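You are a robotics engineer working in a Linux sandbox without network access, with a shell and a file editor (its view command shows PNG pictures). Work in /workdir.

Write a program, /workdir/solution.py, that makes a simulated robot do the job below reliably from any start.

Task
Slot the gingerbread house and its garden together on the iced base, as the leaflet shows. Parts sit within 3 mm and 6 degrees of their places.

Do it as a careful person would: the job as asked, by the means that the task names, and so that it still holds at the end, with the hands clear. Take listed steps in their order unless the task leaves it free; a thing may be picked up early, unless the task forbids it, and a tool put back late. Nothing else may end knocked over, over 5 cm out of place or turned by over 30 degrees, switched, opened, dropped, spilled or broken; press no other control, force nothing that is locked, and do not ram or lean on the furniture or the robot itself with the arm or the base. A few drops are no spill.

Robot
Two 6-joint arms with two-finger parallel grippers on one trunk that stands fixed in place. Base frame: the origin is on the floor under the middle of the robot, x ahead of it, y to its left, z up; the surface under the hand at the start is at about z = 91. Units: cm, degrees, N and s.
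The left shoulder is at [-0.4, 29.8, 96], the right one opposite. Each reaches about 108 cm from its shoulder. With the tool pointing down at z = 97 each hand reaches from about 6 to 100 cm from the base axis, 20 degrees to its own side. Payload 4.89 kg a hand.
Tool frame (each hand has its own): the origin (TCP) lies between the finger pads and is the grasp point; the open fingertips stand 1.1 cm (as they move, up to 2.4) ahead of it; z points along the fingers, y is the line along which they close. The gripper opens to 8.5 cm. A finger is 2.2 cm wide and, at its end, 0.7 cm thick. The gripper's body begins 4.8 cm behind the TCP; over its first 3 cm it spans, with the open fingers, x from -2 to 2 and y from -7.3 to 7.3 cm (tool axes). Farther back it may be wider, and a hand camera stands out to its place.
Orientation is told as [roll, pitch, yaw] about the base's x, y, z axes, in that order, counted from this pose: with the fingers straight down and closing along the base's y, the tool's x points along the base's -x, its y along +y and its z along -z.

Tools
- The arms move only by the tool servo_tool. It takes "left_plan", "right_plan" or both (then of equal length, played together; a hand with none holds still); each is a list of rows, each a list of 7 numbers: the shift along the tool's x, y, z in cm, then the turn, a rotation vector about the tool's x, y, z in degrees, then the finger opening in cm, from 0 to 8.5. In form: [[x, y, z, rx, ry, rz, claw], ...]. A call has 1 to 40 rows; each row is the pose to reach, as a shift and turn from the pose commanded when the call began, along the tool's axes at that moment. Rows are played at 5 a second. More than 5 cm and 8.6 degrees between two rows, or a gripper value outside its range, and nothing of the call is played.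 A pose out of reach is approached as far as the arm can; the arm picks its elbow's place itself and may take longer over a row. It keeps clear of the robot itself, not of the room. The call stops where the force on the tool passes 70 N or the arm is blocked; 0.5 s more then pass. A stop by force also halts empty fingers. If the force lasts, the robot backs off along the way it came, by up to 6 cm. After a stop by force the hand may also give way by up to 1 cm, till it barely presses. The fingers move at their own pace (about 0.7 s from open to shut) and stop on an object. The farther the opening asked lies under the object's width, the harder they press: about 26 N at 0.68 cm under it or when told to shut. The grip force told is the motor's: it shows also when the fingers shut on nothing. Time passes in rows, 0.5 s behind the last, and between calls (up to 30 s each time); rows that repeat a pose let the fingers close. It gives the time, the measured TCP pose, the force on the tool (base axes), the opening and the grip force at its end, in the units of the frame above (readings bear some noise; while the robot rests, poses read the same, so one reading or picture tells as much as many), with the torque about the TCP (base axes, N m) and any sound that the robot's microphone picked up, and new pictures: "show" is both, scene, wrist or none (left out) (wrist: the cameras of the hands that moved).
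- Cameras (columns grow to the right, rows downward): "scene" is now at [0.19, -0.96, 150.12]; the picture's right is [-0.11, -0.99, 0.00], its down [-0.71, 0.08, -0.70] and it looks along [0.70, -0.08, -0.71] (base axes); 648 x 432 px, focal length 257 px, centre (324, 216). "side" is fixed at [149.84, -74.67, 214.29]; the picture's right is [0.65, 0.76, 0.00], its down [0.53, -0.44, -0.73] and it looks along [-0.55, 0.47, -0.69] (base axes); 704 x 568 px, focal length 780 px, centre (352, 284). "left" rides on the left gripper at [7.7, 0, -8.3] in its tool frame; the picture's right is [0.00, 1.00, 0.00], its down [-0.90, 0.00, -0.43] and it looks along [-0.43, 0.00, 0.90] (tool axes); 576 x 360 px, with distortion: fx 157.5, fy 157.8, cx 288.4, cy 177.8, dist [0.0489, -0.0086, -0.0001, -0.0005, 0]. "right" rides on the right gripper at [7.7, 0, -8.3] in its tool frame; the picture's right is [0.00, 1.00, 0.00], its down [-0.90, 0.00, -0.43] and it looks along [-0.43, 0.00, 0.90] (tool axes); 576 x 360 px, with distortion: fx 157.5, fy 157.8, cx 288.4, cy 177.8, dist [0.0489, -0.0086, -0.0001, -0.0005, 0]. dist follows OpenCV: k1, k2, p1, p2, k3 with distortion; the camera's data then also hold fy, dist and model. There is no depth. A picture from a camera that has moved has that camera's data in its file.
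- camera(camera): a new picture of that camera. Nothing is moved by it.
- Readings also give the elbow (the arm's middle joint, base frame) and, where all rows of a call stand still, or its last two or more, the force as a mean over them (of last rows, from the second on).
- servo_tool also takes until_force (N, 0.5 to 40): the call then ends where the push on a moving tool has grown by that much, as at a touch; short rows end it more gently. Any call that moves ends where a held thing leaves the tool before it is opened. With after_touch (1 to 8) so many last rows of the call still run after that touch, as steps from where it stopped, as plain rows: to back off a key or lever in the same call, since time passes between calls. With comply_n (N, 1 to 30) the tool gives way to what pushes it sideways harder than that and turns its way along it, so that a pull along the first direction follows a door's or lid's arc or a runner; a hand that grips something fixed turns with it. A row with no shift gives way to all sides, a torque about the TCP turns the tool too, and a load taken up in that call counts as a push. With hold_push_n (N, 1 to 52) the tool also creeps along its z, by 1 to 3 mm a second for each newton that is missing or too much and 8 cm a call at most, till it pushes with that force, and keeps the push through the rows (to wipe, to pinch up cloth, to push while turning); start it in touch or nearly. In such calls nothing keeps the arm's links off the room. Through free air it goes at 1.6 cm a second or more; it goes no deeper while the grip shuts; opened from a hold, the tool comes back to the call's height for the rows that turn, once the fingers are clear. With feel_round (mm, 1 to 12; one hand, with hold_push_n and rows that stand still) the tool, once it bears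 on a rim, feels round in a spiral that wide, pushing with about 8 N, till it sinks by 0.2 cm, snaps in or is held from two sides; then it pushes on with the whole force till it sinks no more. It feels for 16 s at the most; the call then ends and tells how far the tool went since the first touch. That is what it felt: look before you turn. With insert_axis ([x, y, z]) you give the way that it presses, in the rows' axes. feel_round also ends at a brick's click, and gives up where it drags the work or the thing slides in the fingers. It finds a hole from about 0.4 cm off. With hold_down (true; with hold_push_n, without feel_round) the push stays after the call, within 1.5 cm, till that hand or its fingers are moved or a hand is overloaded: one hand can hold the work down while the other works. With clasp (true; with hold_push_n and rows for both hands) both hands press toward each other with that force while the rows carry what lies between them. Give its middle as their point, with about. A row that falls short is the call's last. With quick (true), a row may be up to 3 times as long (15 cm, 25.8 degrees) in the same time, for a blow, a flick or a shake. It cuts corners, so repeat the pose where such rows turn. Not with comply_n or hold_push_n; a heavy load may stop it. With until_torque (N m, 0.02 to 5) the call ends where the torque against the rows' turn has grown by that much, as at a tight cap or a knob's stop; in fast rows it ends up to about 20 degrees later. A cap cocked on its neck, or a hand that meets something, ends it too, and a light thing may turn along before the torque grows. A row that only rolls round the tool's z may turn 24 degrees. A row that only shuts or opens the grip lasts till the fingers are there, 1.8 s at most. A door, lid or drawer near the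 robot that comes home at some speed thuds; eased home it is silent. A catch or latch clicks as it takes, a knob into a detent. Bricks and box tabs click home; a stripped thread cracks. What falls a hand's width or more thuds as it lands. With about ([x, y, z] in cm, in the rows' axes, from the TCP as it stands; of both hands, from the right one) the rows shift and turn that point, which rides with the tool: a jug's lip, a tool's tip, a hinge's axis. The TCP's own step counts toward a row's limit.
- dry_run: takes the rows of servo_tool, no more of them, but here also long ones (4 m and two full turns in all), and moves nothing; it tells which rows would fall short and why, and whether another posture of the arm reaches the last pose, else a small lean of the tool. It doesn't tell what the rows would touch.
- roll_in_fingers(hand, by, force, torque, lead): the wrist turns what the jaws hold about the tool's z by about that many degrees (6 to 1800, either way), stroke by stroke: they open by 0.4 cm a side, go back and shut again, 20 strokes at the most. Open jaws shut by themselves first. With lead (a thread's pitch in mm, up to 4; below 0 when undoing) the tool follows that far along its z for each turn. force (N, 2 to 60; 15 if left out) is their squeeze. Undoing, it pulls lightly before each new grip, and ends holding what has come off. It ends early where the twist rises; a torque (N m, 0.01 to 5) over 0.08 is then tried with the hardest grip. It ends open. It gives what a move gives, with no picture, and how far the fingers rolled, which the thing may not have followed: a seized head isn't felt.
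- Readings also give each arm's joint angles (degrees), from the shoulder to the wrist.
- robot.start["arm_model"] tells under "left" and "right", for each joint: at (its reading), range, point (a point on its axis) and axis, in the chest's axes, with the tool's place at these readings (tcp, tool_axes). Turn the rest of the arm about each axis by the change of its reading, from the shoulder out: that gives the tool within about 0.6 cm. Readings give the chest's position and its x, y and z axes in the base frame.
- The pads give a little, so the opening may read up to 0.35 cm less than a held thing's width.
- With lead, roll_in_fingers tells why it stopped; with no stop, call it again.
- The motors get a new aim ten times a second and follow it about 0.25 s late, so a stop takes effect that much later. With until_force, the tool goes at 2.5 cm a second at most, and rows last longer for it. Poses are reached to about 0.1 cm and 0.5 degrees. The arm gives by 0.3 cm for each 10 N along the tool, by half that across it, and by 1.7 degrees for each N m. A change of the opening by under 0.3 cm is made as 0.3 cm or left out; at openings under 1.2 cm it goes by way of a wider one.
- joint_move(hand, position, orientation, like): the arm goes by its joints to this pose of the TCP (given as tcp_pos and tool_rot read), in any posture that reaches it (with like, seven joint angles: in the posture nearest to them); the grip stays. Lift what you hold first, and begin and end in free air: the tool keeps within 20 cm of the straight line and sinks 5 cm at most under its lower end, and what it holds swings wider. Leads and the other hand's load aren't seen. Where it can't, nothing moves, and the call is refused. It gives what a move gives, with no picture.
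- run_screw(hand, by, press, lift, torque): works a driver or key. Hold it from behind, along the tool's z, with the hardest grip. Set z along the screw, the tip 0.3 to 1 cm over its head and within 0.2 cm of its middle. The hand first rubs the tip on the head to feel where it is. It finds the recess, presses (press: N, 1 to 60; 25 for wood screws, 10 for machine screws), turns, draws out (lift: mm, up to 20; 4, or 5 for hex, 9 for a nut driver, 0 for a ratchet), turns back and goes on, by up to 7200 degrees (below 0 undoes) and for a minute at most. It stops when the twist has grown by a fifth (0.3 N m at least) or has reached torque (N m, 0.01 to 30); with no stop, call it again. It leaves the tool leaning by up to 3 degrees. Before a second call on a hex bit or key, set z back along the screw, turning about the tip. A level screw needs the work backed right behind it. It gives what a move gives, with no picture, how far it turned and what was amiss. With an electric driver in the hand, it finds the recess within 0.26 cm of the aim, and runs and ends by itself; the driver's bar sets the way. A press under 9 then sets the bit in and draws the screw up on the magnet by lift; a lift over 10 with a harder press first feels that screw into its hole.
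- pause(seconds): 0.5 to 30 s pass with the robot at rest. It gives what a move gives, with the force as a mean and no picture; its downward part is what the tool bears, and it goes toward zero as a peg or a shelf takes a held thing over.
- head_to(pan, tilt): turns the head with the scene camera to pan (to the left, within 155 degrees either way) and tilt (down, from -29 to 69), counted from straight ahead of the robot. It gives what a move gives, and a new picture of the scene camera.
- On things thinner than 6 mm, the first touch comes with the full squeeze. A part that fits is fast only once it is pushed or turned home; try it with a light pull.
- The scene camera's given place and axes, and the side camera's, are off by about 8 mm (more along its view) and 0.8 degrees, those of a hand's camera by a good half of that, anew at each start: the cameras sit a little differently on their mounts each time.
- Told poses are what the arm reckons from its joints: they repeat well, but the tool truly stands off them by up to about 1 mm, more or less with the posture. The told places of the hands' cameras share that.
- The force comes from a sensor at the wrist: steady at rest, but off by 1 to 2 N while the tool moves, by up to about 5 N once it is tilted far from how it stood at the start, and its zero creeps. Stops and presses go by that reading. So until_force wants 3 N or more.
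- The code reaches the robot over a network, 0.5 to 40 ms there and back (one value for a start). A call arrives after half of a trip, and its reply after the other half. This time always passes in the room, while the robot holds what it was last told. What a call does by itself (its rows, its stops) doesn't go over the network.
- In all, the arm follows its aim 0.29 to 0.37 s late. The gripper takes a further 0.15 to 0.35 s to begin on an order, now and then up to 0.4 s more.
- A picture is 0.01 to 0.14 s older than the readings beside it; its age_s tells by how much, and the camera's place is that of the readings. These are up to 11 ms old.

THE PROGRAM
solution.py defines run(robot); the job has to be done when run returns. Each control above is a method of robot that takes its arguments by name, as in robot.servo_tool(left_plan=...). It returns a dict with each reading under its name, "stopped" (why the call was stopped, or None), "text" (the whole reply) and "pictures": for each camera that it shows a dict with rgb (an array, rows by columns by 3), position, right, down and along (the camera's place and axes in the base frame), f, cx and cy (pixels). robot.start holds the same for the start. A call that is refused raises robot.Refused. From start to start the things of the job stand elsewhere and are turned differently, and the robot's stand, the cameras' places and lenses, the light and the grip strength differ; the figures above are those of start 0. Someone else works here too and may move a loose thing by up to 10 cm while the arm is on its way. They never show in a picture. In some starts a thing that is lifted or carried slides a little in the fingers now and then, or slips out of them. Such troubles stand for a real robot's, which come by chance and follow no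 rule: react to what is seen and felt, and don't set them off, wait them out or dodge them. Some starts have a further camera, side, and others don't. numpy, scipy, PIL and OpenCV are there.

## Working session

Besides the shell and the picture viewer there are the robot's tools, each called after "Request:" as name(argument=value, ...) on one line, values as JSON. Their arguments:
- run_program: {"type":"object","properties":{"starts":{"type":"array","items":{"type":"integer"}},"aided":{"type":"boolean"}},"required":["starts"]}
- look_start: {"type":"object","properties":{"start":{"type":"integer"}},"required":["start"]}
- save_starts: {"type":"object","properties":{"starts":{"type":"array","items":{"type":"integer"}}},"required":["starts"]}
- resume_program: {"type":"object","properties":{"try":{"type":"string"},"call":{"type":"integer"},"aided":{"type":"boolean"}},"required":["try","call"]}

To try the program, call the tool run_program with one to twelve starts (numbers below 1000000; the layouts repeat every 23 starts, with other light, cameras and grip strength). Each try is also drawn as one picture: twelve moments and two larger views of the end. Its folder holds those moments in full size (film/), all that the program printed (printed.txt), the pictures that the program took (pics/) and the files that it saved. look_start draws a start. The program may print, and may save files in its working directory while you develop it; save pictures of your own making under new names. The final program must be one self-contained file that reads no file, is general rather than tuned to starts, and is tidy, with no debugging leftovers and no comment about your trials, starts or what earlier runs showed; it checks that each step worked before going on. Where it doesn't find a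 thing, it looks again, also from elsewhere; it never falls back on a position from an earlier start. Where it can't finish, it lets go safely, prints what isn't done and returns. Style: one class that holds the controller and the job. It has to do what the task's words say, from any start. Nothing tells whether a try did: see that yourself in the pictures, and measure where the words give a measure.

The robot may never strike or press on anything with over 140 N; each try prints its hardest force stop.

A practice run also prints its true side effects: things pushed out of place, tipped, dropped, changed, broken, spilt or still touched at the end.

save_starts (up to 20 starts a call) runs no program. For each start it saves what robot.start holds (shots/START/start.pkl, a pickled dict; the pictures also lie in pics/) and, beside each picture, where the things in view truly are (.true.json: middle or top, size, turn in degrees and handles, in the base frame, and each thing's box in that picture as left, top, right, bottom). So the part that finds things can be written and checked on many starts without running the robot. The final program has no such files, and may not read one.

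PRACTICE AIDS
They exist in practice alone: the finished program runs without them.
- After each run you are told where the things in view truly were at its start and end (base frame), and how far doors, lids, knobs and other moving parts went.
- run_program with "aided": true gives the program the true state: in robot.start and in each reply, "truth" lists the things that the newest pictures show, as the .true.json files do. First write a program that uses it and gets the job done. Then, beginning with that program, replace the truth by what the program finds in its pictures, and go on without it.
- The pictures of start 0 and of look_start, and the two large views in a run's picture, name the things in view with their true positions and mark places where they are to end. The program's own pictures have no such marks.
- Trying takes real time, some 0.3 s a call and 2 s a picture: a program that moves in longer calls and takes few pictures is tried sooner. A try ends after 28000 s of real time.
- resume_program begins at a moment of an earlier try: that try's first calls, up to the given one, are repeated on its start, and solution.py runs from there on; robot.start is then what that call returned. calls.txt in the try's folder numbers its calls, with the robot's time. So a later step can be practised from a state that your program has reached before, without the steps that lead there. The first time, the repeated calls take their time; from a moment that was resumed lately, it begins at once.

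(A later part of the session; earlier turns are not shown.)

View /workdir/runs/061_start170/film.png

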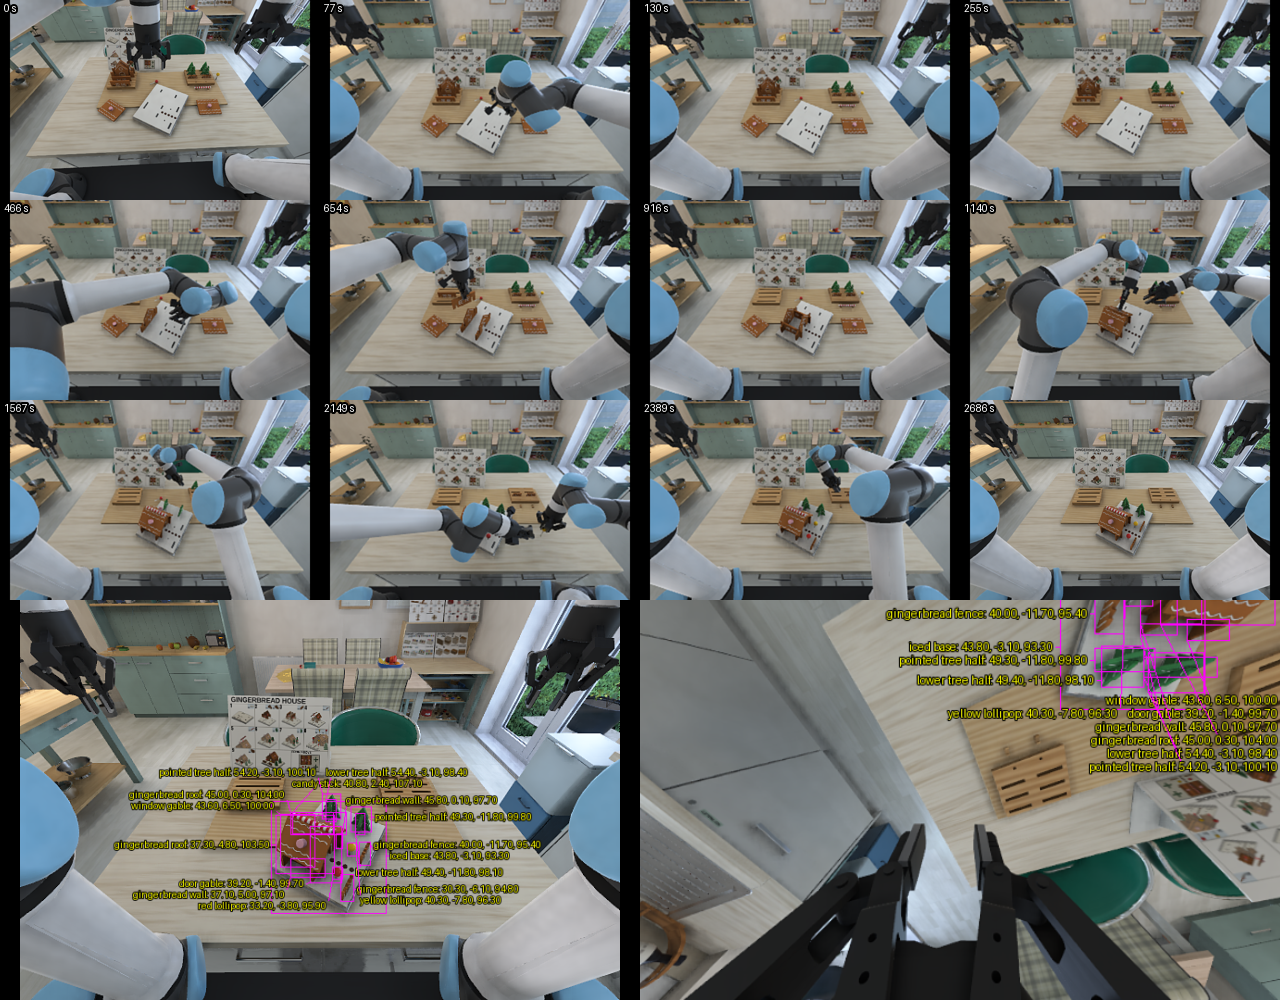

